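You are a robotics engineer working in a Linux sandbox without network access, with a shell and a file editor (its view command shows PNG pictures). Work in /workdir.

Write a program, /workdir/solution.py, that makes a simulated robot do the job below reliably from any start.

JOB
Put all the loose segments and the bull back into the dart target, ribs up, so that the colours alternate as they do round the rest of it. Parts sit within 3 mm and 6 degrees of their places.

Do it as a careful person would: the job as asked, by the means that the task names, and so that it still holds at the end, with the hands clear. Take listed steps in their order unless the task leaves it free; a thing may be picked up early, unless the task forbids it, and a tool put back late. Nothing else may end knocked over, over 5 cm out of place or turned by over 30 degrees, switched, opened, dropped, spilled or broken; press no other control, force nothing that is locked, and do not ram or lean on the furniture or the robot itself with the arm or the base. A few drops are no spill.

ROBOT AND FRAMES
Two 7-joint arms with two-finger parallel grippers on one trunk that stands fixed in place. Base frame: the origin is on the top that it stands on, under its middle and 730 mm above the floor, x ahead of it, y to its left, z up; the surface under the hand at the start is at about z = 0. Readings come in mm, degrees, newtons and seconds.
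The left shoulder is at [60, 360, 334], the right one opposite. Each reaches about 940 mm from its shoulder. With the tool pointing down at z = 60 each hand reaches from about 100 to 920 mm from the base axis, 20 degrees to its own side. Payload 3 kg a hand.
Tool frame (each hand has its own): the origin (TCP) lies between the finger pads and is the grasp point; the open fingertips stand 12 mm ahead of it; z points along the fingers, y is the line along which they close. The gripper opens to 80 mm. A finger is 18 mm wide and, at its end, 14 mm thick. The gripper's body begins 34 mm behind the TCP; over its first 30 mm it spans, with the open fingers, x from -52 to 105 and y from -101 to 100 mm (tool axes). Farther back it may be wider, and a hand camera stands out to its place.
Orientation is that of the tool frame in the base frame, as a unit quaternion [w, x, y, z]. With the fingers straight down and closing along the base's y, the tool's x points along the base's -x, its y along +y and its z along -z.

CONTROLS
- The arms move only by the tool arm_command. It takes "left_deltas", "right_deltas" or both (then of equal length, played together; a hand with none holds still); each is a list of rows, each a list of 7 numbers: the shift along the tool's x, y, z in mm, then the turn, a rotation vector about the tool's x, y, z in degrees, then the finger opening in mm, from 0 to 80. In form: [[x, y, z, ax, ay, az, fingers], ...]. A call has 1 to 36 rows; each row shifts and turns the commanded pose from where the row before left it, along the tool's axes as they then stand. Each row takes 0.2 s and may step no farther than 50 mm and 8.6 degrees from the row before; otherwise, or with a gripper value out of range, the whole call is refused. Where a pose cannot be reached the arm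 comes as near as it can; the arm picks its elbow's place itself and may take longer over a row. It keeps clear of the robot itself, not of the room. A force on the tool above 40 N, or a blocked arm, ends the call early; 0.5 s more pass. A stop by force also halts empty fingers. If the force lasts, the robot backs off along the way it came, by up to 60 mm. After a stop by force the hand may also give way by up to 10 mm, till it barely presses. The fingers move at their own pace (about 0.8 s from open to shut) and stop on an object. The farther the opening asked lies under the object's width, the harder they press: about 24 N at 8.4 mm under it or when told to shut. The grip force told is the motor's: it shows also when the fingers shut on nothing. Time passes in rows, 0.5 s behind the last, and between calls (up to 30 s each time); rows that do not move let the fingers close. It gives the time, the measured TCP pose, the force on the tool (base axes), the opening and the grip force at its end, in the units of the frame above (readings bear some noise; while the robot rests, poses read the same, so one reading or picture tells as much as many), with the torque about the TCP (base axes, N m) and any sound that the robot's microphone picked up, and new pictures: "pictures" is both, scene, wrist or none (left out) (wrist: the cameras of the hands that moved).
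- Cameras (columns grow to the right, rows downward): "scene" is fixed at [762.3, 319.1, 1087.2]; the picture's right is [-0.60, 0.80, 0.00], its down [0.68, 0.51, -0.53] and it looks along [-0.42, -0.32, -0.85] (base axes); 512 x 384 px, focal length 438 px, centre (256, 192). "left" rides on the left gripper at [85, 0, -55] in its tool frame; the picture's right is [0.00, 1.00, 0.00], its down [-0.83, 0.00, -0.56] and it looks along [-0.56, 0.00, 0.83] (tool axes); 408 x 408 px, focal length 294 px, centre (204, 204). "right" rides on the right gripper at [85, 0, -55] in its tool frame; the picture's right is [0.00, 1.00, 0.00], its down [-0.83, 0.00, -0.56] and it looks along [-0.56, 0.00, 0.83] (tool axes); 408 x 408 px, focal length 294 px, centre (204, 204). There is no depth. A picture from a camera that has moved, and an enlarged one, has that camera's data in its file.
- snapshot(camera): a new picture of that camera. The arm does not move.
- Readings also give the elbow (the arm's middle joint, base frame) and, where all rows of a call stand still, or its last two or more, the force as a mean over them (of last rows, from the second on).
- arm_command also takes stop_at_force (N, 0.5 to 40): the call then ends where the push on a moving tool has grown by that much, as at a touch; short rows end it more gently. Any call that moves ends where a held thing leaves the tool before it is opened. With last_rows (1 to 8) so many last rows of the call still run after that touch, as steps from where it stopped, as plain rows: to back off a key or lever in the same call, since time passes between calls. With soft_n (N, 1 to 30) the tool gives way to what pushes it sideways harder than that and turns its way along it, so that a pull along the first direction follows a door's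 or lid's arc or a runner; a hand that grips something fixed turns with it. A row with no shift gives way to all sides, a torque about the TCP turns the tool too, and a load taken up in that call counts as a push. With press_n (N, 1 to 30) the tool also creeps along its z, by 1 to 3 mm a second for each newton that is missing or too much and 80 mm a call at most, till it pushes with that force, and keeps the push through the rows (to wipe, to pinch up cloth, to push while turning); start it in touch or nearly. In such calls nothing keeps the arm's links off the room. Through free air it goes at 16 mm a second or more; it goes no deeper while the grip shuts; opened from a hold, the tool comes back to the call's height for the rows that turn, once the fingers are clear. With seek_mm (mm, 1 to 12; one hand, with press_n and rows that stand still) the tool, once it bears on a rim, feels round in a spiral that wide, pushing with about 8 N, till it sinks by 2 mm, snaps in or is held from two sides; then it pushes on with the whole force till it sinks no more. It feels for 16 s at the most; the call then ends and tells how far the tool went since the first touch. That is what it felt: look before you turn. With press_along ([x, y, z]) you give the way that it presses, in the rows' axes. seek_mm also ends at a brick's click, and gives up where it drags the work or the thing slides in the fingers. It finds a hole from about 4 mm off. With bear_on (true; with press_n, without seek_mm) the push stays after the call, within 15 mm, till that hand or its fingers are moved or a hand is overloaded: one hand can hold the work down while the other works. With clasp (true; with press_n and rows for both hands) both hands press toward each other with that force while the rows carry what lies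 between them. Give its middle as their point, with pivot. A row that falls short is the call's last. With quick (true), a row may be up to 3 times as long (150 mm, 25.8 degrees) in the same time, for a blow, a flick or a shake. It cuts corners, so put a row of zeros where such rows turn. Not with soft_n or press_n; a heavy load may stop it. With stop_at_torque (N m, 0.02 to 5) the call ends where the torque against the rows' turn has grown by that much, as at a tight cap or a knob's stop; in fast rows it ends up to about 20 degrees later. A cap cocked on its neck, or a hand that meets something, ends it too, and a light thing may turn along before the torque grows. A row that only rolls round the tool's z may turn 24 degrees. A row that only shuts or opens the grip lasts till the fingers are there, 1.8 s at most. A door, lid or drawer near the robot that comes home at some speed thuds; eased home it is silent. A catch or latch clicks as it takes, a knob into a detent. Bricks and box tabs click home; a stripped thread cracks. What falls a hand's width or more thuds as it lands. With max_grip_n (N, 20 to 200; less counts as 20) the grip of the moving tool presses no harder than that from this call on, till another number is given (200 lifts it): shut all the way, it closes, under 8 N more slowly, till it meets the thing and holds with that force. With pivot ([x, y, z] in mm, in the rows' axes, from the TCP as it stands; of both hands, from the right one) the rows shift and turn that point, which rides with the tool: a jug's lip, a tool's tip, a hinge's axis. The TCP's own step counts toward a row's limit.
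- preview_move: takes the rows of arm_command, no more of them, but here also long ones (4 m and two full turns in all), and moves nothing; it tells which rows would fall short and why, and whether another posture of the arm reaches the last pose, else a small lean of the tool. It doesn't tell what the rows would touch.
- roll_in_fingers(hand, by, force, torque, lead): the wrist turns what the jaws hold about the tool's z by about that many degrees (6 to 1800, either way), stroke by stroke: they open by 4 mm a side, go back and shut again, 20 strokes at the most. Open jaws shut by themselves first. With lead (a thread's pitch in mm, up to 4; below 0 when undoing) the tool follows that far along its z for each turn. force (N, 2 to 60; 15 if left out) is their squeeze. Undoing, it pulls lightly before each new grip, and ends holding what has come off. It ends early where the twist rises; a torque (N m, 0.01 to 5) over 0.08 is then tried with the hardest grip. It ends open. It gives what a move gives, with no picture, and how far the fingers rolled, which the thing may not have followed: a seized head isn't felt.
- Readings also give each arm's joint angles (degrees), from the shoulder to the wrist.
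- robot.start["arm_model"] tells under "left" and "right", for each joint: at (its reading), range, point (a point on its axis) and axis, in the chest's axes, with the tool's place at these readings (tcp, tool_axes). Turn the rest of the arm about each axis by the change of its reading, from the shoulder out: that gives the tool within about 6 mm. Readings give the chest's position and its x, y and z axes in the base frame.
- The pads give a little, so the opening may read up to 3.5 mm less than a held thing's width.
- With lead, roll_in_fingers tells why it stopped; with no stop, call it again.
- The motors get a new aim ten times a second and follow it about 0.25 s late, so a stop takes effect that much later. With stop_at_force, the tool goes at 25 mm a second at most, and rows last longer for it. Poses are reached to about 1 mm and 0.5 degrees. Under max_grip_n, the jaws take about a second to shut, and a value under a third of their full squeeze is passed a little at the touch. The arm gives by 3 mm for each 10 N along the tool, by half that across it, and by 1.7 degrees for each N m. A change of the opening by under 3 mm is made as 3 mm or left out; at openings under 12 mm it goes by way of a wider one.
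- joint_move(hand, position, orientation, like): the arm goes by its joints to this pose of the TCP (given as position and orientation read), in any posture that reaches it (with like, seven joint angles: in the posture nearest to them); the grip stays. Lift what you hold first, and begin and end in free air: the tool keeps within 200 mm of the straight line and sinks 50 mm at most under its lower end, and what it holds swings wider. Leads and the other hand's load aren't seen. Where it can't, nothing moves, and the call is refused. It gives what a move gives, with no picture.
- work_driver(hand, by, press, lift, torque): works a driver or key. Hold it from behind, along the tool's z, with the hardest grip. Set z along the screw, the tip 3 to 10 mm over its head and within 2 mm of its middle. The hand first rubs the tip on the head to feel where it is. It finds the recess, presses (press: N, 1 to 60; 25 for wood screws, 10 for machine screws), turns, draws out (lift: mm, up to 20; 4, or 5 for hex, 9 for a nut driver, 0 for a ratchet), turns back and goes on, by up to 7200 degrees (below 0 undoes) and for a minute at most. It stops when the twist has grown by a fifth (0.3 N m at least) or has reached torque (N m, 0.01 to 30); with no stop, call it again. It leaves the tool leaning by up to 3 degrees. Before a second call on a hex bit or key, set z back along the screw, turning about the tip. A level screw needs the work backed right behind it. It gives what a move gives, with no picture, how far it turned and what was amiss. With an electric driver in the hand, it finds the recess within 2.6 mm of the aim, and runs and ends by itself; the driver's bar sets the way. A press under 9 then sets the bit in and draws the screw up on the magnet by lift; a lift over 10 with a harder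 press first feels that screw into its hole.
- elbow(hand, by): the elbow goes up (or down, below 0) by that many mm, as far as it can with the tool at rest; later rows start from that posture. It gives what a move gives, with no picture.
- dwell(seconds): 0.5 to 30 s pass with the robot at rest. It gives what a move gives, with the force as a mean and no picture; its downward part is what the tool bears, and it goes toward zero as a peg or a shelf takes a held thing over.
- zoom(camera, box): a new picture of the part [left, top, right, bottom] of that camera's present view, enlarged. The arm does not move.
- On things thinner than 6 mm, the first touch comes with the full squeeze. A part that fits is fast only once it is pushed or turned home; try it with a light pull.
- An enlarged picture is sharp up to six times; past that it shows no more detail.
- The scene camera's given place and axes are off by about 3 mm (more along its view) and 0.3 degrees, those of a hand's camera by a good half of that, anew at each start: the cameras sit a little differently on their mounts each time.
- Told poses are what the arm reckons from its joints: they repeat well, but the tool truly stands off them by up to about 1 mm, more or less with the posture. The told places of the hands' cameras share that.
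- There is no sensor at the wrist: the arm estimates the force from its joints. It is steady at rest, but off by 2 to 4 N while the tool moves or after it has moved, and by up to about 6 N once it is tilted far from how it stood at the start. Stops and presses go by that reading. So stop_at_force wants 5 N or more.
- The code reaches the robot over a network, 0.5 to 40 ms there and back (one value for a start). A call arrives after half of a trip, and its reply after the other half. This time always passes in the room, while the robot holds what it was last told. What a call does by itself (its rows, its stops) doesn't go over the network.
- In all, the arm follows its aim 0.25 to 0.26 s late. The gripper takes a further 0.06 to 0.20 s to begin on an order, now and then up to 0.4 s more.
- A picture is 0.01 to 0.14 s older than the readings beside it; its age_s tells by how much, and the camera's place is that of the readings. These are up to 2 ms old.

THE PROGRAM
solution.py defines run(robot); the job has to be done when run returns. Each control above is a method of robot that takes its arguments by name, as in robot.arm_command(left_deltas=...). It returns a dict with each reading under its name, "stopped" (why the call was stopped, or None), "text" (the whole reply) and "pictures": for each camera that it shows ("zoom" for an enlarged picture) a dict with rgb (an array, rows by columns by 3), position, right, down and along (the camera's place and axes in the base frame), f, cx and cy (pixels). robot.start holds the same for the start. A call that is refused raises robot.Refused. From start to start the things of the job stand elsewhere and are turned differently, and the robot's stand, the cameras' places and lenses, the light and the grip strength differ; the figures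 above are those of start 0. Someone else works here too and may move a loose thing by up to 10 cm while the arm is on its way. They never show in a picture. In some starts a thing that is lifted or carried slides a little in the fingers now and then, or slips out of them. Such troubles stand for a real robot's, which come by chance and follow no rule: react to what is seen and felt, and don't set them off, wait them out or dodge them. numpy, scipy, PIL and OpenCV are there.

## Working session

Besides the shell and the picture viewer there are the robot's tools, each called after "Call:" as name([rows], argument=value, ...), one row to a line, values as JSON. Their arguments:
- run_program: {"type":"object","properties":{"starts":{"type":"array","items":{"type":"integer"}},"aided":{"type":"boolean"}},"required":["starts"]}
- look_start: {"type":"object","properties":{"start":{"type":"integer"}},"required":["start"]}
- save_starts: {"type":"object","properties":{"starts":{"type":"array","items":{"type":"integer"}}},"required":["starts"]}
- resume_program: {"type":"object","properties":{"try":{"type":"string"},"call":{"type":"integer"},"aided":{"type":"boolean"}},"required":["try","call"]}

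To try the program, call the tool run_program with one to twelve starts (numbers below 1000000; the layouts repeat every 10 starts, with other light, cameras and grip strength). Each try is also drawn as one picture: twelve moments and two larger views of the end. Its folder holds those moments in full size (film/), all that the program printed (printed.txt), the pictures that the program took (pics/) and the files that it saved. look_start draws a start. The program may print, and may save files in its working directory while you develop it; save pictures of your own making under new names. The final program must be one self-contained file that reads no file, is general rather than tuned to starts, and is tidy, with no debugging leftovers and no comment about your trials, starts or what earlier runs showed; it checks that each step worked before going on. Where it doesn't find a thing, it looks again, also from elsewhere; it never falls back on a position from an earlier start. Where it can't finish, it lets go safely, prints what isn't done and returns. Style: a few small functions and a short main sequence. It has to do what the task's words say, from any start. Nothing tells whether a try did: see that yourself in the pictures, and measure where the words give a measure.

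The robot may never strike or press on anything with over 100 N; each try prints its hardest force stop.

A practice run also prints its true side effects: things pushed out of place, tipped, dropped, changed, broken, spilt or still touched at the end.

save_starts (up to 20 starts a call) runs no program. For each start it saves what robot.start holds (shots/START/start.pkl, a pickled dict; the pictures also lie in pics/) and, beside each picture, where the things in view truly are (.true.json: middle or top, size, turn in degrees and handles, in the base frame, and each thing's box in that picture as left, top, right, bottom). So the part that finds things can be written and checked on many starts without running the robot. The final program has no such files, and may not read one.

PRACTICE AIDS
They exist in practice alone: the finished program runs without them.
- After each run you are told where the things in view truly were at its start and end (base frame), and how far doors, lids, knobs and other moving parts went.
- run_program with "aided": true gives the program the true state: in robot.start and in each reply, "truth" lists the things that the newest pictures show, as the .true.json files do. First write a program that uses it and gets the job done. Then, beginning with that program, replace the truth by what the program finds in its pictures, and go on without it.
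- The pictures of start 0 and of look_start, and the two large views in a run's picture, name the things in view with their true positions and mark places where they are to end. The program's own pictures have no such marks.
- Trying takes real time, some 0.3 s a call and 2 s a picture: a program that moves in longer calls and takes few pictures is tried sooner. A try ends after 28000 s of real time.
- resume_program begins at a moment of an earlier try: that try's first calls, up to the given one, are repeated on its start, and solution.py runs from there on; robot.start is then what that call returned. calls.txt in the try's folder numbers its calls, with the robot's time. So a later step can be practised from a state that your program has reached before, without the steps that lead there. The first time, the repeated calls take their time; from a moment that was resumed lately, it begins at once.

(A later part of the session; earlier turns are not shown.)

```bash
cd /workdir && sed -n 960,1437p solution.py
```

```text
    return poses[0] @ pivot, agreed / (telling + 30)


# ---------------------------------------------------------------- planning

LIFT = 48                                          # a part is carried this far over where it stands
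UP = shift(z=LIFT)
LEANS = (0, 13, 26, -13, -21)
FAIR = 10                                          # a move that costs more is a tight or a shaky one


@dataclass
class Grasp:
    """A way to hold a part. Its poses are the tool's, in the frame of the part or of the place that it goes to."""
    take: np.ndarray                               # before the fingers shut
    hold: np.ndarray                               # once they have centred the part
    put: np.ndarray
    width: float
    opening: float
    cost: float


@dataclass
class Move:
    """A part's way to a cell, or to a spot on the table from which it can be taken to one."""
    cost: float
    arm: Arm
    part: Thing
    grasp: Grasp
    goal: Thing
    postures: tuple                                # over the part and over the goal

    @property
    def over_part(self):
        """The tool over the part, drawn back a little: it gets nearer to the robot by a slide than by the joints."""
        return UP @ self.part.pose @ self.grasp.take @ shift(z=-8)


def top_grasps(shape):
    """The grasps by the top that fit between the ribs on the board, with the fingertips just clear of the body."""
    grasps = []
    for yaw in shape.grips:
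        for lean in LEANS:
            corner, width = 9 * np.sign(lean), shape.span(yaw + 90)
            tool = (turn(z=yaw) @ shift(corner * (abs(lean) / 45 - 1), 0, shape.height - 9) @ pointing_down(0, lean)
                    @ shift(corner, 0, -12))
            grasps.append(Grasp(tool, tool, tool, width, width + 12, abs(lean) / 13))
    return grasps


def pinch(shape, tools):
    """Where on the tool's y the two pads meet a part, the lesser of their areas on it, and how askew they are."""
    x, y, z = np.moveaxis(moved(np.float32(inv(tools)), np.float32(shape.skin[:700])), 2, 0)
    between, facing = (abs(x) < 9) & (z < 11), np.float32(tools[:, :3, 1] @ shape.normals[:700].T)
    ends = [np.where(between, side * y, -99).max(1) for side in (1, -1)]
    areas = [(between & (z > -6) & (side * y > end[:, None] - 3) & (side * facing > 0.9)).mean(1)
             for side, end in zip((1, -1), ends)]
    axis = abs(tools[:, :3, 1])
    square = np.maximum(axis[:, 2], norm(axis[:, :2], axis=1)) if shape.round else axis.max(1)
    return -ends[1], ends[0], 4 * len(shape.skin) * np.minimum(*areas), np.degrees(np.arccos(square.clip(0, 1)))


def righting(shape, holds):
    """For each hold, how the tool stands in the frame of a spot to leave the part as upright as it can, and the cost."""
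    tools = pointing_down(0, np.arange(-42, 65, 4))
    ups = tools[:, 2, :3] @ np.swapaxes(holds[:, :3, :3], 1, 2)
    rest = (ups @ holds[:, :3, 3:])[..., 0] - (ups @ shape.skin[:100].T).min(-1)
    least = np.maximum(3 - moved(tools, UNDERSIDE)[..., 2].min(-1), 1 - moved(tools, FINGERS)[..., 2].min(-1))
    height = np.maximum(rest, least)
    tilt = np.degrees(np.arccos(np.clip(abs(ups[..., 2]) if shape.round else ups[..., 2], -1, 1)))
    cost = tilt / 4 + (height - rest) / 2 + angle(tools[:, 2, :3], np.array([0, 0, -1])) / 26
    best = np.arange(len(holds)), cost.argmin(1)
    parts = tools[best[1]] @ inv(holds)
    return inv(standing(*parts[:, :2, 3].T, -height[best], heading(parts))) @ tools[best[1]], cost[best]


def rate(part, relief, robot, tools):
    """The fields of the grasps with these poses of the tool, and by how much each is short of room."""
    takes = inv(part.pose) @ tools
    low, high, area, askew = pinch(part.shape, takes)
    aside, opening = (low + high) / 2, 2 * np.maximum(high, -low).clip(0) + 3 * relief.margin
    holds = takes @ shift(y=aside.clip(-40, 40))
    balls = np.concatenate([hand_balls(lift @ tools, opening) for lift in (shift(), UP)], 1)
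    room, (puts, cost) = gap(balls, robot), righting(part.shape, holds)
    cost += (120 / (area + 1) + askew / 3 + norm((part.pose @ holds)[:, :2, 3] - part.middle[:2], axis=1) / 12
             + (aside / 5) ** 2 + abs(tools[:, 2, 0]) * 2 + abs(tools[:, 2, 1]) * 8)
    lacks = [-room - RESERVE, (20 - area) / 4, opening - 80, relief.margin - 1 - relief.room(tools, UNDERSIDE).min(1),
             0.5 - relief.room(tools, finger_points(opening)).min(1)]
    return (takes, holds, puts, high - low, opening, cost), crowding(room), np.clip(lacks, 0, None).sum(0)


def any_grasps(part, relief, fixtures):
    """For each turn and lean of the tool a good grasp of a part, however it lies, found by jiggling the tool."""
    robot = fixtures[np.argsort(norm(fixtures[:, :3] - part.middle, axis=1) - fixtures[:, 3])[:14]]
    seeds = np.array([(heading(part.pose) + yaw, lean, 0, *part.middle + [0, 0, 12])
                      for yaw in range(0, 360, 30) for lean in range(-38, 60, 12)])
    settings, leeway = seeds, np.array([15, 8, 25, 40, 40, 40])

    def rated(settings):
        yaw, lean, roll, *place = settings.T
        return rate(part, relief, robot, shift(*place) @ pointing_down(yaw, lean) @ turn(x=roll))

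    for spread in np.geomspace(8, 0.5, 60 // relief.margin):
        steps = RANDOM.normal(0, spread, (20, *seeds.shape)) * (RANDOM.random((20, *seeds.shape)) < 0.5)
        trials = np.clip(np.vstack([[settings], settings + steps]), seeds - leeway, seeds + leeway).reshape(-1, 6)
        fields, crowded, lack = rated(trials)
        best = (fields[-1].clip(0, 60) + crowded.clip(0, 11) + 6 * lack + 3 * (lack > 0)).reshape(-1, len(seeds)).argmin(0)
        settings = trials[best * len(seeds) + np.arange(len(seeds))]
    fields, _, lack = rated(settings)
    return [Grasp(*row) for row, short in zip(zip(*fields), lack) if not short]


def reach(arm, things, grasps, tool, relief=None):
    """For each thing and grasp the strain of the arm to "take" or to "put" there, and its posture over the thing."""
    tools = np.array([thing.pose for thing in things])[:, None] @ [getattr(grasp, tool) for grasp in grasps]
    opening = np.tile([grasp.opening for grasp in grasps], (len(things), 1))
    free = norm(tools[..., :2, 3] - arm.shoulder[:2], axis=-1) < 900
    if relief:
        free &= relief.admits(tools, opening)
    strain, q = np.full(free.shape, np.inf), np.zeros((*free.shape, 7))
    if free.any():
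        strain[free], q[free] = arm.postures(tools[free], opening[free], LIFT)
    return strain + FAIR * sum(norm(tools[..., :3, :3] - axes, axis=(2, 3)) < 0.4 for axes in things[0].failed), q


def cheapest(moves):
    return min((move for move in moves if move and np.isfinite(move.cost)), key=lambda move: move.cost, default=None)


def arm_move(arm, part, grasps, goals, reliefs, onward=0):
    """An arm's easiest move of a part to one of the goals. `onward` says how hard it is to go on from each."""
    strain, above = reach(arm, [part], grasps, "take", reliefs[0])
    strain = strain[0] + [grasp.cost for grasp in grasps]
    usable = [index for index in np.argsort(strain)[:8 if reliefs[1] else None] if np.isfinite(strain[index])]
    if not usable:
        return None
    more, q = reach(arm, goals, [grasps[index] for index in usable], "put", reliefs[1])
    total = strain[usable] + (more.T + onward).T + 6 * FAIR * (arm.behind(q) != arm.behind(above[0, usable]))
    goal, best = np.unravel_index(total.argmin(), total.shape)
    return Move(total[goal, best], arm, part, grasps[usable[best]], goals[goal], (above[0, usable[best]], q[goal, best]))


def direct_move(arms, part, cells, relief):
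    return cheapest(arm_move(arm, part, top_grasps(part.shape), cells, (relief, None)) for arm in arms)


def relay_move(arms, part, cells, reliefs, spots):
    """A move, with any grasp, to a spot from which one of the arms can take the part to a cell."""
    shape, tops = part.shape, top_grasps(part.shape)
    spots = [replace(part, pose=pose) for spot in spots for pose in standing(*spot, 0, np.arange(0, 360, 30))
             if reliefs[1].room(pose, shape.skin * [1.2, 1.2, 1]).min() >= 0
             and gap(np.insert(moved(pose, shape.corners[0]), 3, 10, axis=1), arms[0].fixtures) > 0]
    onward = np.full(len(spots), np.inf)
    for arm in arms:
        last = reach(arm, cells, tops, "put")[0].min(0) + [grasp.cost for grasp in tops]
        best = [index for index in np.argsort(last)[:4] if np.isfinite(last[index])]
        if best and spots:
            first = reach(arm, spots, [tops[index] for index in best], "take", reliefs[1])[0]
            onward = np.minimum(onward, (first + last[best]).min(1))
    onward += [(apart(spot.pose, part.pose) + apart(spot.pose, cells[0].pose)) / 300 for spot in spots]
    good = np.flatnonzero(np.isfinite(onward))
    grasps = any_grasps(part, reliefs[0], arms[0].fixtures)
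    return cheapest(arm_move(arm, part, grasps, [spots[index] for index in good], reliefs, onward[good])
                    for arm in arms if grasps and len(good))


# ---------------------------------------------------------------- the job

LOOKOUTS = np.array([(x, side * y, 0) for side in (1, -1) for x, y in ((150, 580), (460, 540), (460, 170), (150, 150))])
ALL_ROUND = ((0, 0, 200), (120, 0, 150), (0, 120, 150), (-120, 0, 150), (0, -120, 150))
ORDER = (WIDE, NARROW, LONG, RING, SHORT, PLUG)     # large cells are filled first, so that nothing can fall into them


class Job:
    """What is known of the board, its cells and the loose things, and the steps that fill the cells."""

    def __init__(self, robot):
        self.robot, self.arms = robot, (Arm(robot, "left"), Arm(robot, "right"))
        self.arms[0].other, self.arms[1].other = self.arms[::-1]
        self.board, self.last = None, None
        self.cells, self.filled, self.fixed, self.things, self.spots = [], [], [], [], []

    def park(self):
        for arm in sorted(self.arms, key=lambda arm: abs(arm.pose[1, 3])):
            arm.park()

    def known(self, but=None):
        return [thing for thing in self.fixed + self.filled + self.things if thing is not but]

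    def book(self, part):
        """Counts a cell as filled if the part is in it."""
        for cell in [cell for cell in self.cells if cell.like(part)]:
            if (abs(cell.middle - part.middle) < [6, 6, 2]).all():
                self.cells.remove(cell)
                self.filled.append(cell)
                self.things = [thing for thing in self.things if thing is not part]

    # ---- finding things

    def peer(self, point, offset):
        """A picture of a point by whichever arm gets there, or None."""
        for arm in self.arms[::1 if point[1] > 0 else -1]:
            with suppress(Trouble):
                return arm.peer(point, offset)
        return None

    def find_board(self):
        guess = rough_board(View(self.robot.snapshot(camera="scene")["pictures"]["scene"]))[0]
        for point in [guess[:3, 3], *LOOKOUTS]:
            for _ in range(2):
                view = self.peer(point, (0, 0, 470))
                pose, strength = rough_board(view) if view else (None, 0)
                if strength < 1500:
                    break
                if apart(pose, shift(*point)) < 30:
                    pose, found = fit_board(view, pose, 4)
                    if found > 0.3:
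                        self.board = standing(*pose[:2, 3], 0, heading(pose))
                        return self.read_board(view)
                point = pose[:3, 3]
        raise Trouble("the target wasn't found")

    def read_board(self, view):
        """An empty cell looks black, so a black one is taken to be empty along with the coloured ones of its sector."""
        for sector in sectors(self.board):
            bare = all(looks_empty(view, cell) for cell in sector if cell.colour in ("red", "green"))
            for cell in sector:
                empty = bare and (cell.colour == "black" or looks_empty(view, cell))
                (self.cells if empty else self.fixed).append(cell)
        self.observe(view)

    def observe(self, view):
        """Adds what a view shows on the table to what is known; of two sightings the clearer one counts."""
        for seen in things_on_table(view, self.board) if view else []:
            known = [thing for thing in self.things if thing.colour == seen.colour and norm(thing.middle - seen.middle) < 22]
            if not known:
                self.things.append(seen)
            elif seen.score > known[0].score:
                known[0].shape, known[0].pose, known[0].score = seen.shape, seen.pose, seen.score

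    def wanted(self):
        """The known parts that fit an empty cell."""
        return [thing for thing in self.things if any(map(thing.like, self.cells)) and thing.tries < 12]

    def missing(self):
        """The parts that empty cells need and that aren't among the known things."""
        return [Thing(cell.shape, cell.colour, cell.pose) for index, cell in enumerate(self.cells)
                if sum(map(cell.like, self.cells[:index + 1])) > sum(map(cell.like, self.things))]

    def survey(self):
        for x, y in ((0, 0), (70, 90), (70, -90)):
            for point in LOOKOUTS + [x, y, 0] if self.missing() else []:
                self.observe(self.peer(point, (x, y, 430)))

    def inspect(self, part, point):
        """Looks at a place from all round. If the part is there, it's added to the known things."""
        views = [view for view in (self.peer(point, offset) for offset in ALL_ROUND) if view]
        images = [evidence(view, part.colour, self.board, self.known()) for view in views]
        if len(views) < 2:
            return False
        pose, score = locate(views, images, Relief(self.board, self.known(), 0), part.shape, point)
        middle = np.c_[moved(pose, part.shape.middle[None]), 0]
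        if score < 0.35 or min(gap(middle, arm.foot) for arm in self.arms) < 15:
            return False
        part.pose, part.score = pose, np.inf
        x, y, z = part.middle - [0, 0, part.shape.middle[2]]
        level = abs(pose[2, 2]) if part.shape.round else pose[2, 2]
        if z < 4 and level > 0.95:
            part.pose = standing(x, y, 0, heading(pose)) @ shift(*-part.shape.middle[:2])
        self.things.append(part)
        if level > 0.995:
            self.book(part)
        return True

    def search(self, part):
        """Looks for a part, however it lies: first near where it was, then, if a cell lacks it, everywhere.

        Things of its colour that fit no empty cell are forgotten, since one of them may be the part, mistaken.
        """
        self.things = [thing for thing in self.things
                       if thing is not part and (thing.colour != part.colour or any(map(thing.like, self.cells)))]
        last, tried = np.r_[part.middle[:2], 22], []
        for point in [last, self.board[:3, 3], *LOOKOUTS] if any(map(part.like, self.missing())) else [last]:
            view = self.peer(point, (0, 0, 330 if point is last else 450))
            pixels = blobs(view, evidence(view, part.colour, self.board, self.known()), 22) if view else []
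            leads = sorted((view.ground(pixel, 22) for pixel in pixels), key=lambda lead: norm(lead - point))
            for lead in [lead for lead in leads if norm(lead - point) < 130][:1] + [last] if point is last else leads[:3]:
                if all(norm(lead - other) > 35 for other in tried):
                    tried.append(lead)
                    if self.inspect(part, lead):
                        return

    def recheck(self, view, part):
        """Whether a close view bears out a standing part. If not, it's named anew or looked for."""
        seen = identify(view, part.colour, view.project(part.middle))
        if seen and seen.score > 0.5 and not seen.like(part):
            part.shape, part.pose = seen.shape, seen.pose
        elif refit(view, part) or np.isinf(part.score):
            return True
        else:
            self.search(part)
        return False

    def check_board(self):
        view = self.peer(self.board[:3, 3], (0, 0, 430))
        for cell in [cell for cell in self.filled if view and cell.colour != "black" and looks_empty(view, cell)]:
            self.filled.remove(cell)
            self.cells.append(cell)

    # ---- choosing the next move

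    def plan(self, part, margin):
        turns = range(0, 360, 45) if part.shape.round else [0]
        cells = [Thing(cell.shape, cell.colour, cell.pose @ turn(z=yaw))
                 for cell in self.cells if cell.like(part) for yaw in turns]
        reliefs = Relief(self.board, self.known(), margin), Relief(self.board, self.known(but=part), 4)
        move = direct_move(self.arms, part, cells, reliefs[0]) if part.stands else None
        if move and (move.cost < FAIR or part.relayed):
            return move
        spots = [spot for spot in self.spots + [part.middle[:2]] if norm(spot - self.board[:2, 3]) > RIM + 50
                 and all(norm(spot - thing.middle[:2]) > 25 + 10 * margin for thing in self.known(but=part))]
        return cheapest([move, relay_move(self.arms, part, cells, reliefs, spots)])

    def next_move(self):
        """Stays with the part in hand, and clears fallen ones next. Awkward ones wait till the others have made room."""
        def urgency(part):
            from_robot = norm(part.middle - [0, np.clip(part.middle[1], -360, 360), 0])
            return part is not self.last, part.stands, part.put_off, ORDER.index(part.shape), -from_robot

        for part in 2 * sorted(self.wanted(), key=urgency):
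            move = self.plan(part, 4) or self.plan(part, 2)
            if move and (move.cost < FAIR or part.put_off or not part.stands):
                self.last, part.tries = part, part.tries + 1
                return move
            part.put_off += 1
        return None

    # ---- the steps of a move

    def approach(self, move):
        """Brings the hand over the part, looks at it, and tells whether the move still suits it."""
        arm, part, grasp, planned = move.arm, move.part, move.grasp, move.part.pose
        arm.open_wide(move.postures[0], grasp.opening)
        arm.travel(move.postures[0], move.over_part)
        if part.stands and not self.recheck(arm.view(), part):
            return False
        turned = norm(turn_of(inv(planned) @ part.pose))
        if turned < 3 and apart(planned, part.pose) < 1.5:
            return True
        return turned < 15 and np.isfinite(reach(arm, [part], [grasp], "take", Relief(self.board, self.known(), 1))[0]).all()

    def pick(self, move):
        arm, part, grasp = move.arm, move.part, move.grasp
        goal = part.pose @ grasp.take
        if not arm.slide(UP @ goal, grasp.opening):
            raise Trouble("the hand doesn't get over the part")
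        arm.touch(goal)
        if norm(arm.pose[:3, 3] - goal[:3, 3]) > 4:
            raise Trouble("the fingers don't get down to the part")
        arm.grip(0)
        if not max(4, grasp.width - 12) < arm.width < grasp.width + 6:
            raise Trouble("the fingers don't hold the part")
        if not part.stands and not arm.touch(shift(z=9) @ arm.aim):
            raise Trouble("what the fingers hold doesn't come loose")
        arm.load = moved(inv(grasp.hold), np.vstack(part.shape.corners))
        self.things.remove(part)
        if part.stands:
            self.spots.append(part.middle[:2])
        arm.slide(UP @ goal)
        if arm.pose[2, 3] - goal[2, 3] < LIFT - 6:
            raise Trouble("the part wasn't lifted")

    def look_at_held(self, arm, part, held):
        """The part's pose in the tool's frame, and a view of what lies beyond it."""
        view = arm.view()
        held = in_hand(view, evidence(view, part.colour, self.board, self.known()), part.shape, arm.pose, held)
        for corners in part.shape.corners:
            view.paint(view.free, moved(arm.pose @ held, corners), 0, grow=5)
        return held, view

    def insert(self, move):
        """Lowers the held part into its cell, as the hand's camera sees the two, and gives that place."""
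        arm = move.arm
        held, _ = self.look_at_held(arm, move.part, inv(move.grasp.hold))
        arm.travel(move.postures[1], UP @ move.goal.pose @ move.grasp.put)
        for _ in range(2):
            held, view = self.look_at_held(arm, move.part, held)
            board, found = fit_board(view, self.board, 6)
            place = board @ inv(self.board) @ move.goal.pose
            goal = place @ inv(held)
            if found < 0.25 or not arm.slide(shift(z=30) @ goal):
                raise Trouble("the part can't be set over its cell")
            arm.touch(goal, step=1)
            if 2 < arm.pose[2, 3] - goal[2, 3] < BODY + 3:
                arm.seek()
            if arm.pose[2, 3] - goal[2, 3] < 4:
                return standing(*place[:2, 3], CELL_FLOOR, heading(place))
            arm.slide(shift(z=goal[2, 3] + LIFT - arm.pose[2, 3]) @ arm.pose)
        raise Trouble("the part doesn't go into its cell")

    def tamp(self, move, place):
        """Lets go of a part in its cell and presses on it with shut fingers, to feel whether it's home."""
        arm, on_top = move.arm, shift(z=9) @ place @ move.grasp.put
        move.part.pose = move.goal.pose
        arm.release(17)
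        arm.slide(shift(z=9) @ on_top)
        arm.grip(0)
        arm.touch(shift(z=-6) @ on_top, step=1)
        if abs(arm.pose[2, 3] - on_top[2, 3]) > 2.2:
            raise Trouble("the part isn't home")
        arm.slide(shift(z=LIFT - 9) @ on_top)
        self.book(move.part)

    def set_down(self, move):
        arm, part, goal = move.arm, move.part, move.goal.pose @ move.grasp.put
        arm.travel(move.postures[1], UP @ goal)
        arm.touch(shift(z=-3) @ goal)
        if norm(arm.pose[:3, 3] - goal[:3, 3]) > RIB_TOP:
            raise Trouble("the part doesn't get down to the table")
        arm.release(LIFT, move.grasp.opening)
        arm.open_wide(arm.q, arm.opening)
        stood, part.pose, part.score, part.relayed = part.stands, move.goal.pose, 0, True
        self.things.append(part)
        if stood:
            self.recheck(arm.view(), part)
        else:
            self.search(part)

    def recover(self, move):
        """Takes a part that is still held back to where it lay, frees the hand, and looks where the part is now."""
        arm, part, move.part.relayed = move.arm, move.part, False
        with suppress(Trouble):
            if len(arm.load) and arm.width > 4:
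                arm.slide(shift(z=max(0, LIFT - moved(arm.pose, arm.load)[:, 2].min())) @ arm.pose)
                arm.travel(move.postures[0], move.over_part)
        with suppress(Trouble):
            if len(arm.load) and arm.width > 4:
                arm.touch(shift(z=-3 - moved(arm.pose, arm.load)[:, 2].min()) @ arm.pose)
        if len(arm.load):
            part.pose = arm.pose @ inv(move.grasp.hold)
        arm.release(np.clip(110 - arm.pose[2, 3], 0, 80))
        arm.open_wide(arm.q, arm.opening)
        self.search(part)

    def fill_cells(self):
        while move := self.next_move():
            axes = (move.part.pose @ move.grasp.take)[:3, :3]
            try:
                if self.approach(move):
                    self.pick(move)
                    if apart(move.goal.pose, self.board) > RIM:
                        self.set_down(move)
                    else:
                        self.tamp(move, self.insert(move))
            except Trouble as trouble:
                print(f"{move.part}: {trouble}")
                move.part.failed.append(axes)
                self.recover(move)


def run(robot):
    job = Job(robot)
    try:
        job.park()
        job.find_board()
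        job.survey()
        for _ in range(3):
            job.fill_cells()
            job.check_board()
            if not job.cells:
                break
            for part in job.wanted() + job.missing():
                job.search(part)
        job.park()
    except Trouble as trouble:
        print(trouble)
    for cell in job.cells:
        print("not done:", cell)
```

```bash
cd /workdir && cat dev/debug.py | head -80; head -30 runs/043_start115/calls_dev.txt | cut -c1-260
```

```text
# ======== dev only
import pickle, time, builtins
np.set_printoptions(precision=1, suppress=True, linewidth=200)
LOG, _calls, _state, _file = [], [0], {"t": 0, "carries": 0}, open("dev.txt", "w")
def say(*a, **k): builtins.print(*a, file=_file, flush=True, **k)
def print(*a): say("\n!!", *a); builtins.print(*a)
def _wrap(cls, name, after=None, before=None):
    f = getattr(cls, name)
    def g(self, *a, **k):
        if before: before(self, *a)
        r = f(self, *a, **k)
        if after: after(self, r, *a)
        return r
    setattr(cls, name, g)
def _6(p): return np.r_[p[:3, 3], turn_of(p)]
def _ln(t): return round(np.degrees(np.arcsin(np.clip(t[2, 0], -1, 1))))
_note = Arm.note
def note(self, reply):
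    _note(self, reply); self.reply = reply; _calls[0] += reply is not self.robot.start; _state["t"] = reply["time"]
    s = reply.get("stopped")
    if time.time() - _T0 > CAP: raise SystemExit("dev wall cap")
    if s and not any(w in s for w in ("it sank and bears", "changed by as much")): say("\n    STOP", round(reply["time"]), "call", _calls[0], s[:170], self.pose[:3, 3], self.width)
    for line in reply.get("text", "").split("\n"):
        if "sound" in line.lower() or "thud" in line: say("\n    SOUND", line[:120])
Arm.note = note
_call, _cf = Arm.call, open("calls_dev.txt", "w")
def call(self, control, goal, **k):
    try: return _call(self, control, goal, **k)
    finally:
        r = self.reply; builtins.print(_calls[0], round(r["time"], 1), self.name[0], control, {a: b for a, b in k.items() if a in ("stop_at_force", "seek_mm")}, "goal", _6(goal), "miss", (self.pose - goal)[:3, 3], round(norm(turn_of(inv(goal) @ self.pose)), 1), "q", self.q, "F", r[self.name + "_force"], "w", self.width, (r["stopped"] or "")[:70], file=_cf, flush=True)
Arm.call = call
_vi = View.__init__
def vi(self, picture):
    _calls[0] += 1; _vi(self, picture); self.n = len(LOG); LOG.append(dict(picture=picture, fits=[]))
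View.__init__ = vi
def _things(j): return {k: [(t.shape.name, t.colour, t.pose.copy()) for t in getattr(j, k)] for k in ("things", "fixed", "filled", "cells")}
_wrap(Arm, "view", lambda a, v: LOG[v.n].update(arm=a.name, tool=a.pose, width=a.width, q=a.q, camera=v.camera))
_wrap(Job, "find_board", lambda j, r: (say("board", _6(j.board), len(j.cells)), LOG[0].update(board=j.board)))
_wrap(Job, "survey", lambda j, r, *a: (LOG[0].update(survey=_things(j), n=len(LOG)), say("survey", len(LOG), "views", len([t for t in j.things if t.shape is not BLOCK]), "parts", len([t for t in j.things if t.shape is BLOCK]), "blocks", [f"{t} {t.score:.2f}" for t in j.things if t.score < .35])))
def _move(j, m):
    t, u = m.part.pose @ m.grasp.take, m.goal.pose @ m.grasp.put
    say(f"\n[v{len(LOG)} t{_state['t']:.0f} c{_calls[0]}] {m.part} {m.arm.name[0]} y{(heading(t) - heading(m.part.pose)) % 360:.0f} l{_ln(t)}>{_ln(u)} w{m.grasp.width:.0f}/{m.grasp.opening:.0f} c{m.cost:.1f} ->", m.goal.pose[:2, 3], "RELAY" * int(m.goal.pose[2, 3] < 3), end='')
_wrap(Job, "approach", before=_move)
_wrap(Job, "search", before=lambda j, p: say("\n  search", p, "c", _calls[0], "v", len(LOG), end=''))
def _inspected(j, r, p, point): LOG[-1].update(inspect=dict(_state.pop("locate", {}), colour=p.colour, shape=p.shape.name, point=point, known=_state["known"])); say("\n   inspect", point, r, "v", len(LOG), p.middle if r else "", "x,z", p.pose[:3, 0] * 10, p.pose[:3, 2] * 10, end='')
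_wrap(Job, "inspect", _inspected, lambda j, p, point: _state.update(known=_things(j)))
_locate, _refit, _fit = locate, refit, fit
def locate(views, *a):
    r = _locate(views, *a); _state["locate"] = dict(views=[v.n for v in views], pose=r[0], score=r[1]); say(f"\n   locate {len(views)} views {r[1]:.2f}", end=''); return r
def refit(view, part):
    was, _state["found"] = part.pose, []; r = _refit(view, part); LOG[view.n]["refit"] = (part.shape.name, part.colour, was, part.pose)
    say(" refit", _6(inv(was) @ part.pose)[[0, 1, 5]], " ".join(f"{f:.2f}"[1:] for f in np.reshape(_state["found"], (-1, 2)).max(1)), end=''); return r
def fit(view, edges, pose, spread, reach, signed=False):
    r = _fit(view, edges, pose, spread, reach, signed)
    if spread[-1] == 8 and spread[0] == 3: _state["found"].append(r[1])
    elif signed and spread[0] == 5 and reach == 6:
        LOG[view.n]["fits"].append((getattr(edges, "__self__", None) and edges.__self__.name, pose, r[0], r[1]))
        say(" |", "B" if signed else "P", _6(inv(pose) @ r[0])[:3 if signed else 6], round(r[1], 2), end='')
    return r
_in_hand = in_hand
def in_hand(view, image, shape, tool, held):
    r = _in_hand(view, image, shape, tool, held); LOG[view.n]["held"] = (shape.name, held, r); d = _6(inv(held) @ r)
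    say(" | P" + " SLID" * int(norm(d[:3]) > 3 or norm(d[3:5]) > 4), d, end=''); return r
def _touched(a, r, goal): _state["goal"] = goal; say(f" T{(a.pose - goal)[2, 3]:.1f}", end='')
_wrap(Arm, "touch", _touched)
_wrap(Job, "pick", lambda j, r, m: say(f" w{m.arm.width:.1f}", end=''))
_wrap(Arm, "seek", lambda a, r: say(" SEEK", (a.pose - _state["goal"])[:3, 3], end=''))
def _drop(arm, q, pose=None):
    if len(arm.load) and sys._getframe(2).f_code.co_name == "insert":
        _state["carries"] += 1
        if _state["carries"] in DROPS:
            rng = np.random.default_rng(_state["carries"] + int(abs(arm.pose[0, 3]) * 10))
            share = rng.uniform(*DROPS[_state["carries"]])
            stops = [arm.q] + arm.route(arm.q, q); k = share * (len(stops) - 1); i = min(int(k), len(stops) - 2)
            mid = stops[i] + (k - i) * (stops[i + 1] - stops[i]); load, arm.load = arm.load, arm.load[:0]
            _travel(arm, mid)
            goal = shift(*rng.normal(0, 12, 2), 0) @ arm.aim @ turn(z=rng.normal(0, 5))
            say("\n  INJECTED DROP at", arm.pose[:3, 3], "c", _calls[0]); arm.slide(goal, arm.width + 16); arm.grip(0); arm.load = load
1 2.3 r joint_move {} goal [ 505.2 -324.6  471.5   20.4  171.6   -9.9] miss [0.9 0.9 0.1] 0.2 q [ 33.9 -25.6 -21.1 123.5 -17.8  77.1  31.6] F [-1.7, -1.5, -0.3] w 80.0 
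2 4.6 r joint_move {} goal [ 358.8 -580.1  425.    34.3  176.5    0.7] miss [ 0.3  0.9 -0.2] 0.3 q [ 25.8 -53.3 -43.9 135.3 -33.6  88.8  18.4] F [0.5, -0.8, 0.6] w 80.0 
3 6.1 l joint_move {} goal [ 179.7  747.8  355.9    6.3 -178.4   -4.8] miss [-0.  -0.5  0.1] 0.1 q [-59.2 -28.1 -11.5 143.2  -9.   62.3 -61.3] F [-1.7, 0.4, -0.9] w 80.0 
4 7.6 l joint_move {} goal [258.6 690.8 407.7 -14.8 179.    7.6] miss [0.1 0.4 0. ] 0.3 q [-30.3 -37.  -22.5 140.5 -17.7  71.4 -34.4] F [-2.4, -0.2, -0.7] w 80.0 
5 9.2 l joint_move {} goal [311.4 633.1 432.9 -24.3 176.2   4.9] miss [0.6 0.  0.1] 0.4 q [ -1.2 -45.8 -33.6 137.6 -26.2  80.9  -7.4] F [-1.6, 0.1, -1.9] w 80.0 
6 10.7 l joint_move {} goal [359.  580.1 425.2 -34.3 176.5  -0.7] miss [ 0.3 -0.2  0.2] 0.2 q [ 27.9 -55.  -44.9 135.1 -35.1  89.9  19.9] F [-1.5, -0.4, 0.5] w 80.0 
8 13.2 l joint_move {} goal [ 422.   376.7  456.3   -8.5 -167.1  -14.5] miss [-0.4  1.1 -0.4] 0.2 q [ 32.8 -30.8 -23.1 126.1 -19.   96.6   8.5] F [0.0, -0.7, -0.1] w 80.0 
9 15.4 l joint_move {} goal [ 383.4  133.5  376.9  -50.4 -138.4  -15.4] miss [-0.2  0.5 -0.3] 0.1 q [ 35.9  -6.    0.2 116.9  -2.1 103.1  -3.5] F [-0.1, 0.3, 0.8] w 80.0 
11 19.2 l joint_move {} goal [ 415.6  353.   367.2   -8.2 -145.8   -2.6] miss [ 0.2 -0.9  0.3] 0.2 q [  2.8 -12.4  -0.2 125.1  -2.2 101.3  -3.8] F [-0.4, -0.5, 0.1] w 80.0 
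12 20.9 l joint_move {} goal [ 326.2  531.   354.1   33.9 -142.6   10.3] miss [ 0.5 -0.5  0.6] 0.3 q [-31.5 -18.9   0.4 133.5  -2.2  99.5  -4.2] F [-0.2, -0.9, 0.6] w 80.0 
13 22.6 l joint_move {} goal [ 169.8  614.3  336.9   74.5 -129.    22.8] miss [-0.2 -0.4  0.4] 0.1 q [-66.  -25.5   1.2 141.9  -2.2  97.5  -4.7] F [-0.4, -2.4, 0.6] w 80.0 
15 25.7 l joint_move {} goal [ 328.   628.7  352.2   50.3 -138.5   15.7] miss [ 0.7 -0.7 -0.4] 0.3 q [-43.8  -7.8   0.1 122.6  -2.1  99.2  -3.8] F [-1.8, -0.3, -0.3] w 80.0 
16 27.7 l joint_move {} goal [ 497.3  553.6  336.9   25.4 -144.1    7.8] miss [-0.6 -0.3 -0.2] 0.3 q [-23.3   9.7   0.1 103.3  -1.5 101.   -3. ] F [-1.6, 0.7, 1.7] w 80.0 
18 31.3 l joint_move {} goal [ 539.8  355.5  336.7    0.  -146.     0.2] miss [ 0.1  0.9 -0.3] 0.2 q [ -0.4  10.2   0.6 102.6   0.4 101.3   0.3] F [-1.0, -0.5, 1.0] w 80.0 
19 32.6 l joint_move {} goal [ 497.3  156.4  336.9  -25.4 -144.1   -7.8] miss [-0.7  0.4 -0.3] 0.2 q [ 22.8  10.4   1.2 102.3   2.  101.3   3.8] F [-0.5, 0.0, -0.3] w 80.0 
21 34.5 l joint_move {} goal [ 325.3   92.5  354.2  -50.4 -138.4  -15.7] miss [-1.4  0.7 -0. ] 0.1 q [ 40.6  -8.7   3.3 123.1   2.4  99.4   3.4] F [1.5, -1.2, 0.1] w 80.0 
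22 36.6 l joint_move {} goal [ 169.8  115.7  336.9  -74.5 -129.   -22.8] miss [ 0.8 -0.3 -0.2] 0.3 q [ 61.7 -27.    1.9 143.2   2.8  97.8   2.6] F [1.4, 0.9, -1.7] w 80.0 
24 39.2 l joint_move {} goal [ 357.6  291.5  414.1  -28.4 -165.2   -9.9] miss [ 0.9 -0.3  0.3] 0.3 q [ 42.1 -40.3 -19.6 139.1 -15.   93.3   9.8] F [-0.7, -1.1, -1.7] w 80.0 
25 40.6 l joint_move {} goal [359.  580.1 425.2 -34.3 176.5  -0.7] miss [0.4 0.3 0.4] 0.3 q [ 28.6 -55.2 -45.3 134.7 -35.1  90.4  20.3] F [-0.2, -1.9, -0.5] w 80.0 
26 42.2 r joint_move {} goal [ 282.1 -604.3  424.   -50.7 -163.3    3.3] miss [-0.6  0.2 -0.1] 0.3 q [ -3.6 -44.6 -29.9 137.6 -23.5  91.7  11.1] F [0.8, -1.3, 1.9] w 80.0 
27 43.9 r joint_move {} goal [ 222.5 -613.9  389.6  -63.8 -146.1   -4.3] miss [ 0.1 -0.3 -0.3] 0.3 q [-34.2 -34.8 -14.9 139.8 -13.1  94.4   3.2] F [-0.8, 0.0, -0.5] w 80.0 
28 45.5 r joint_move {} goal [ 169.8 -614.3  336.9  -74.5 -129.   -22.8] miss [ 0.2  0.7 -0.3] 0.4 q [-65.5 -25.7   0.8 142.1  -2.3  97.3  -4.7] F [-1.4, -0.9, 2.1] w 80.0 
30 48.5 r joint_move {} goal [ 327.9 -628.4  352.2  -50.2 -138.6  -15.6] miss [-0.9 -0.1  0.4] 0.3 q [-43.9  -8.1  -0.1 122.7  -2.   99.3  -3.7] F [-1.4, -2.0, 2.0] w 80.0 
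31 50.5 r joint_move {} goal [ 497.3 -553.6  336.9  -25.4 -144.1   -7.8] miss [-0.7 -0.5  0.2] 0.2 q [-22.5   9.6  -0.7 103.4  -1.7 100.9  -2.8] F [-1.2, 0.3, 1.0] w 80.0 
33 52.8 r joint_move {} goal [ 539.6 -355.8  336.8   -0.2 -146.1    0. ] miss [ 0.1 -0.1  0.2] 0.2 q [ -0.6   9.9   1.  102.9   0.2 100.9   0.7] F [-1.0, -1.2, 1.4] w 80.0 
34 54.9 r joint_move {} goal [ 497.3 -156.4  336.9   25.4 -144.1    7.8] miss [-0.1 -1.1  0.1] 0.3 q [ 22.   10.4   1.9 102.3   2.2 101.2   3.8] F [2.1, -0.3, 0.7] w 80.0 
36 57.6 r joint_move {} goal [ 325.4  -92.4  354.2   50.3 -138.5   15.6] miss [-0.  -1.3  0.6] 0.3 q [ 40.9  -8.8   2.9 123.1   2.3  99.3   3.6] F [0.8, -0.6, 0.8] w 80.0 
37 59.7 r joint_move {} goal [ 169.8 -115.7  336.9   74.5 -129.    22.8] miss [ 1.2  0.2 -0.3] 0.2 q [ 61.7 -27.2   1.9 143.3   2.7  97.6   2.7] F [1.3, -2.1, 0.3] w 80.0 
39 63.5 r joint_move {} goal [ 274.8  -59.2  254.8   42.8 -154.6   18. ] miss [-0.4 -0.1 -0.1] 0.1 q [ 52.9 -11.5   0.9 141.    1.7  72.9  22. ] F [0.7, -0.7, -0.7] w 80.0 
40 64.8 r joint_move {} goal [ 384.   -47.   166.5    3.4 -170.9   10.6] miss [-0.2 -0.5  0.1] 0.4 q [ 46.4   4.5  -2.6 138.2   1.   48.8  40.8] F [-1.1, -0.4, 1.2] w 80.0 
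```

View /workdir/runs/044_start205/film.png

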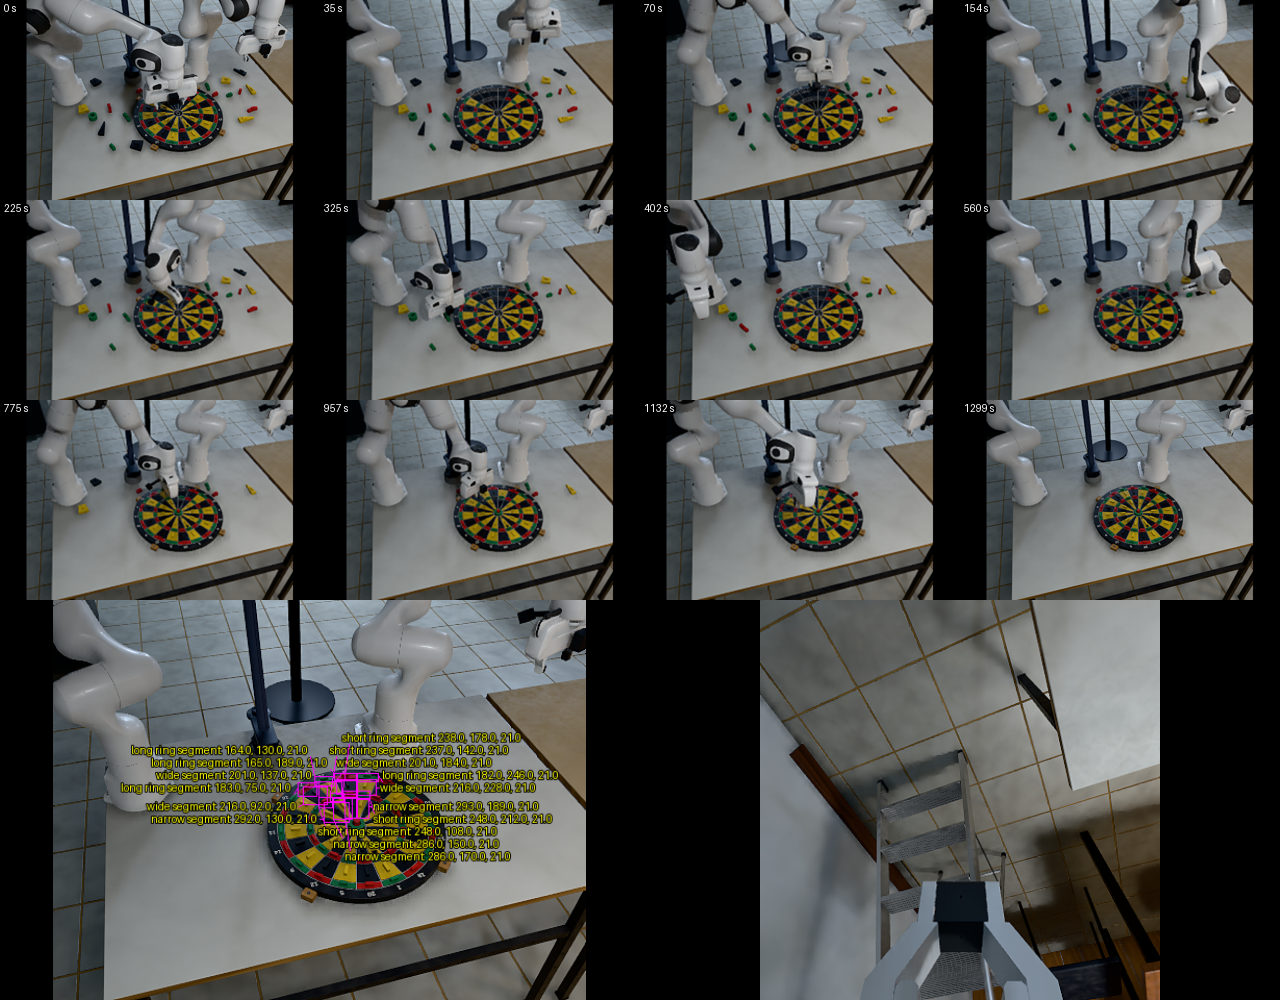

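```bash
cd /workdir && grep -h "STOP" runs/03[0-9]_*/dev.txt runs/04*/dev.txt | sed -E 's/[0-9.-]+/N/g' | cut -c1-150 | sort | uniq -c | sort -rn | head; echo; grep -H -B1 "STOP" runs/03[4-9]_*/dev.txt runs/04*/dev.txt | cut -c1-330 | head -80
```

```text
      7     STOP N call N stopped (right hand): the held thing left the tool; the commanded pose is now the measured one [ N N   N] N
      4     STOP N call N stopped (left hand): the held thing left the tool; the commanded pose is now the measured one [N N  N] N
      2     STOP N call N stopped in row N (right hand): the force on the tool passed its limit at N N (the readings are from after the stop); the commanded p
      2     STOP N call N stopped in row N (left hand): the force on the tool passed its limit at N N (the readings are from after the stop); the commanded po
      2     STOP N call N stopped (right hand): the held thing left the tool; the commanded pose is now the measured one [N N  N] N
      2     STOP N call N stopped (right hand): the held thing left the tool; the commanded pose is now the measured one [N  N  N] N
      2     STOP N call N stopped (right hand): the force on the tool passed its limit at N N (the readings are from after the stop); the commanded pose is no
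      1     STOP N call N stopped in row N (right hand): the held thing left the tool; the commanded pose is now the measured one [N N  N] N
      1     STOP N call N stopped in row N (right hand): the held thing left the tool; the commanded pose is now the measured one [  N N   N] N
      1     STOP N call N stopped in row N (left hand): the held thing left the tool; the commanded pose is now the measured one [N N  N] N

runs/035_start880457/dev.txt-[v58 t801 c482] yellow wide segment at 61, 220 r y360 l-30>-30 w52/64 c9.2 -> [441.6  82.2] RELAY refit [ 0.6  0.8 -0.2] .87 .52 .37 .51 T-0.3 w51.5
runs/035_start880457/dev.txt:    STOP 828 call 495 stopped (right hand): the force on the tool passed its limit at 42 N (the readings are from after the stop); the commanded pose is now the measured one [140.4 237.   65.7] 0.0
--
runs/038_start108/dev.txt-[v59 t736 c470] yellow wide segment at 98, 239 r y270 l-35>-34 w53/65 c10.3 -> [499.2 266.2] RELAY refit [-0.3 -0.1  0.2] .88 .37 .52 .44 T-0.4 w51.8 T2.7
runs/038_start108/dev.txt:    STOP 773 call 490 stopped in row 1 (right hand): the force on the tool passed its limit at 40 N (the readings are from after the stop); the commanded pose is now the measured one [494.7 259.5  15.3] 64.7
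--
runs/038_start108/dev.txt-[v71 t936 c588] red short ring segment at 540, 177 l y270 l0>0 w8/20 c0.0 -> [285.5 -72.2]  refit [-0.7 -0.1  0.4] .82 .18 .54 .18 T0.1 w7.0 | P [-0.3 -0.1  0.  -0.   0.3  1.4]
runs/038_start108/dev.txt:    STOP 957 call 600 stopped (left hand): the held thing left the tool; the commanded pose is now the measured one [398.1  -4.7  82.4] 0.0
--
runs/040_start96/dev.txt-[v28 t302 c199] black narrow segment at 214, 294 r y360 l-22>-22 w21/33 c5.5 -> [511.   93.5] RELAY refit [3.5 1.3 2.4] .90 .15 .23 .15 T-0.0 w20.8
runs/040_start96/dev.txt:    STOP 328 call 214 stopped (right hand): the held thing left the tool; the commanded pose is now the measured one [493.8  99.7  62.1] 0.0
--
runs/043_start125/dev.txt-[v22 t120 c76] black wide segment at 432, -139 r y180 l0>0 w8/20 c0.0 -> [200.9 185.2]  refit [ 0.2 -0.1  0.2] .83 .30 .37 .41 T0.5 w7.2 | P [-0.8 -0.   0.7  0.   0.4 -0.1]
runs/043_start125/dev.txt:    STOP 139 call 85 stopped (right hand): the held thing left the tool; the commanded pose is now the measured one [360.   40.8  81.1] 0.0
--
runs/043_start125/dev.txt-[v30 t174 c108] yellow narrow segment at 464, 470 l y270 l26>26 w24/36 c2.7 -> [275.1 149.8]  refit [ 1.6  0.8 -0.1] .93 .11 .31 .07 T1.0 w23.1 | P [-0.4  0.3 -0.1  0.5 -0.1  0. ]
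runs/043_start125/dev.txt:    STOP 219 call 118 stopped (left hand): the held thing left the tool; the commanded pose is now the measured one [461.2 401.7  82.9] 0.0
--
runs/043_start125/dev.txt-[v44 t338 c182] black narrow segment at 114, 633 l y270 l26>26 w24/36 c5.3 -> [275.  173.7]  refit [ 1.  -0.4  0.1] .91 .11 .28 .10 T0.8 w23.1 | P [-0.6  0.3  0.   1.  -0.2 -0.2]
runs/043_start125/dev.txt:    STOP 359 call 196 stopped (left hand): the held thing left the tool; the commanded pose is now the measured one [210.9 589.4  79.9] 0.0
--
runs/043_start125/dev.txt-[v158 t1728 c973] black wide segment at -21, -215 l y255 l30>30 w54/77 c25.4 -> [ 424.4 -138.4] RELAY refit [ 1.3 -0.6  0.3] .97 .36 .35 .30 T0.3 w53.6
runs/043_start125/dev.txt:    STOP 1786 call 996 stopped in row 11 (left hand): the held thing left the tool; the commanded pose is now the measured one [ 442.6 -150.5   35.8] 16.7
--
runs/043_start136/dev.txt-[v28 t301 c193] black narrow segment at 215, 295 r y360 l-30>-30 w19/31 c5.5 -> [510.7  92.2] RELAY refit [1.8 0.3 0.6] .89 .17 .27 .12 T-0.4 w19.6
runs/043_start136/dev.txt:    STOP 325 call 205 stopped (right hand): the held thing left the tool; the commanded pose is now the measured one [500.3  84.9  64.1] 0.0
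```

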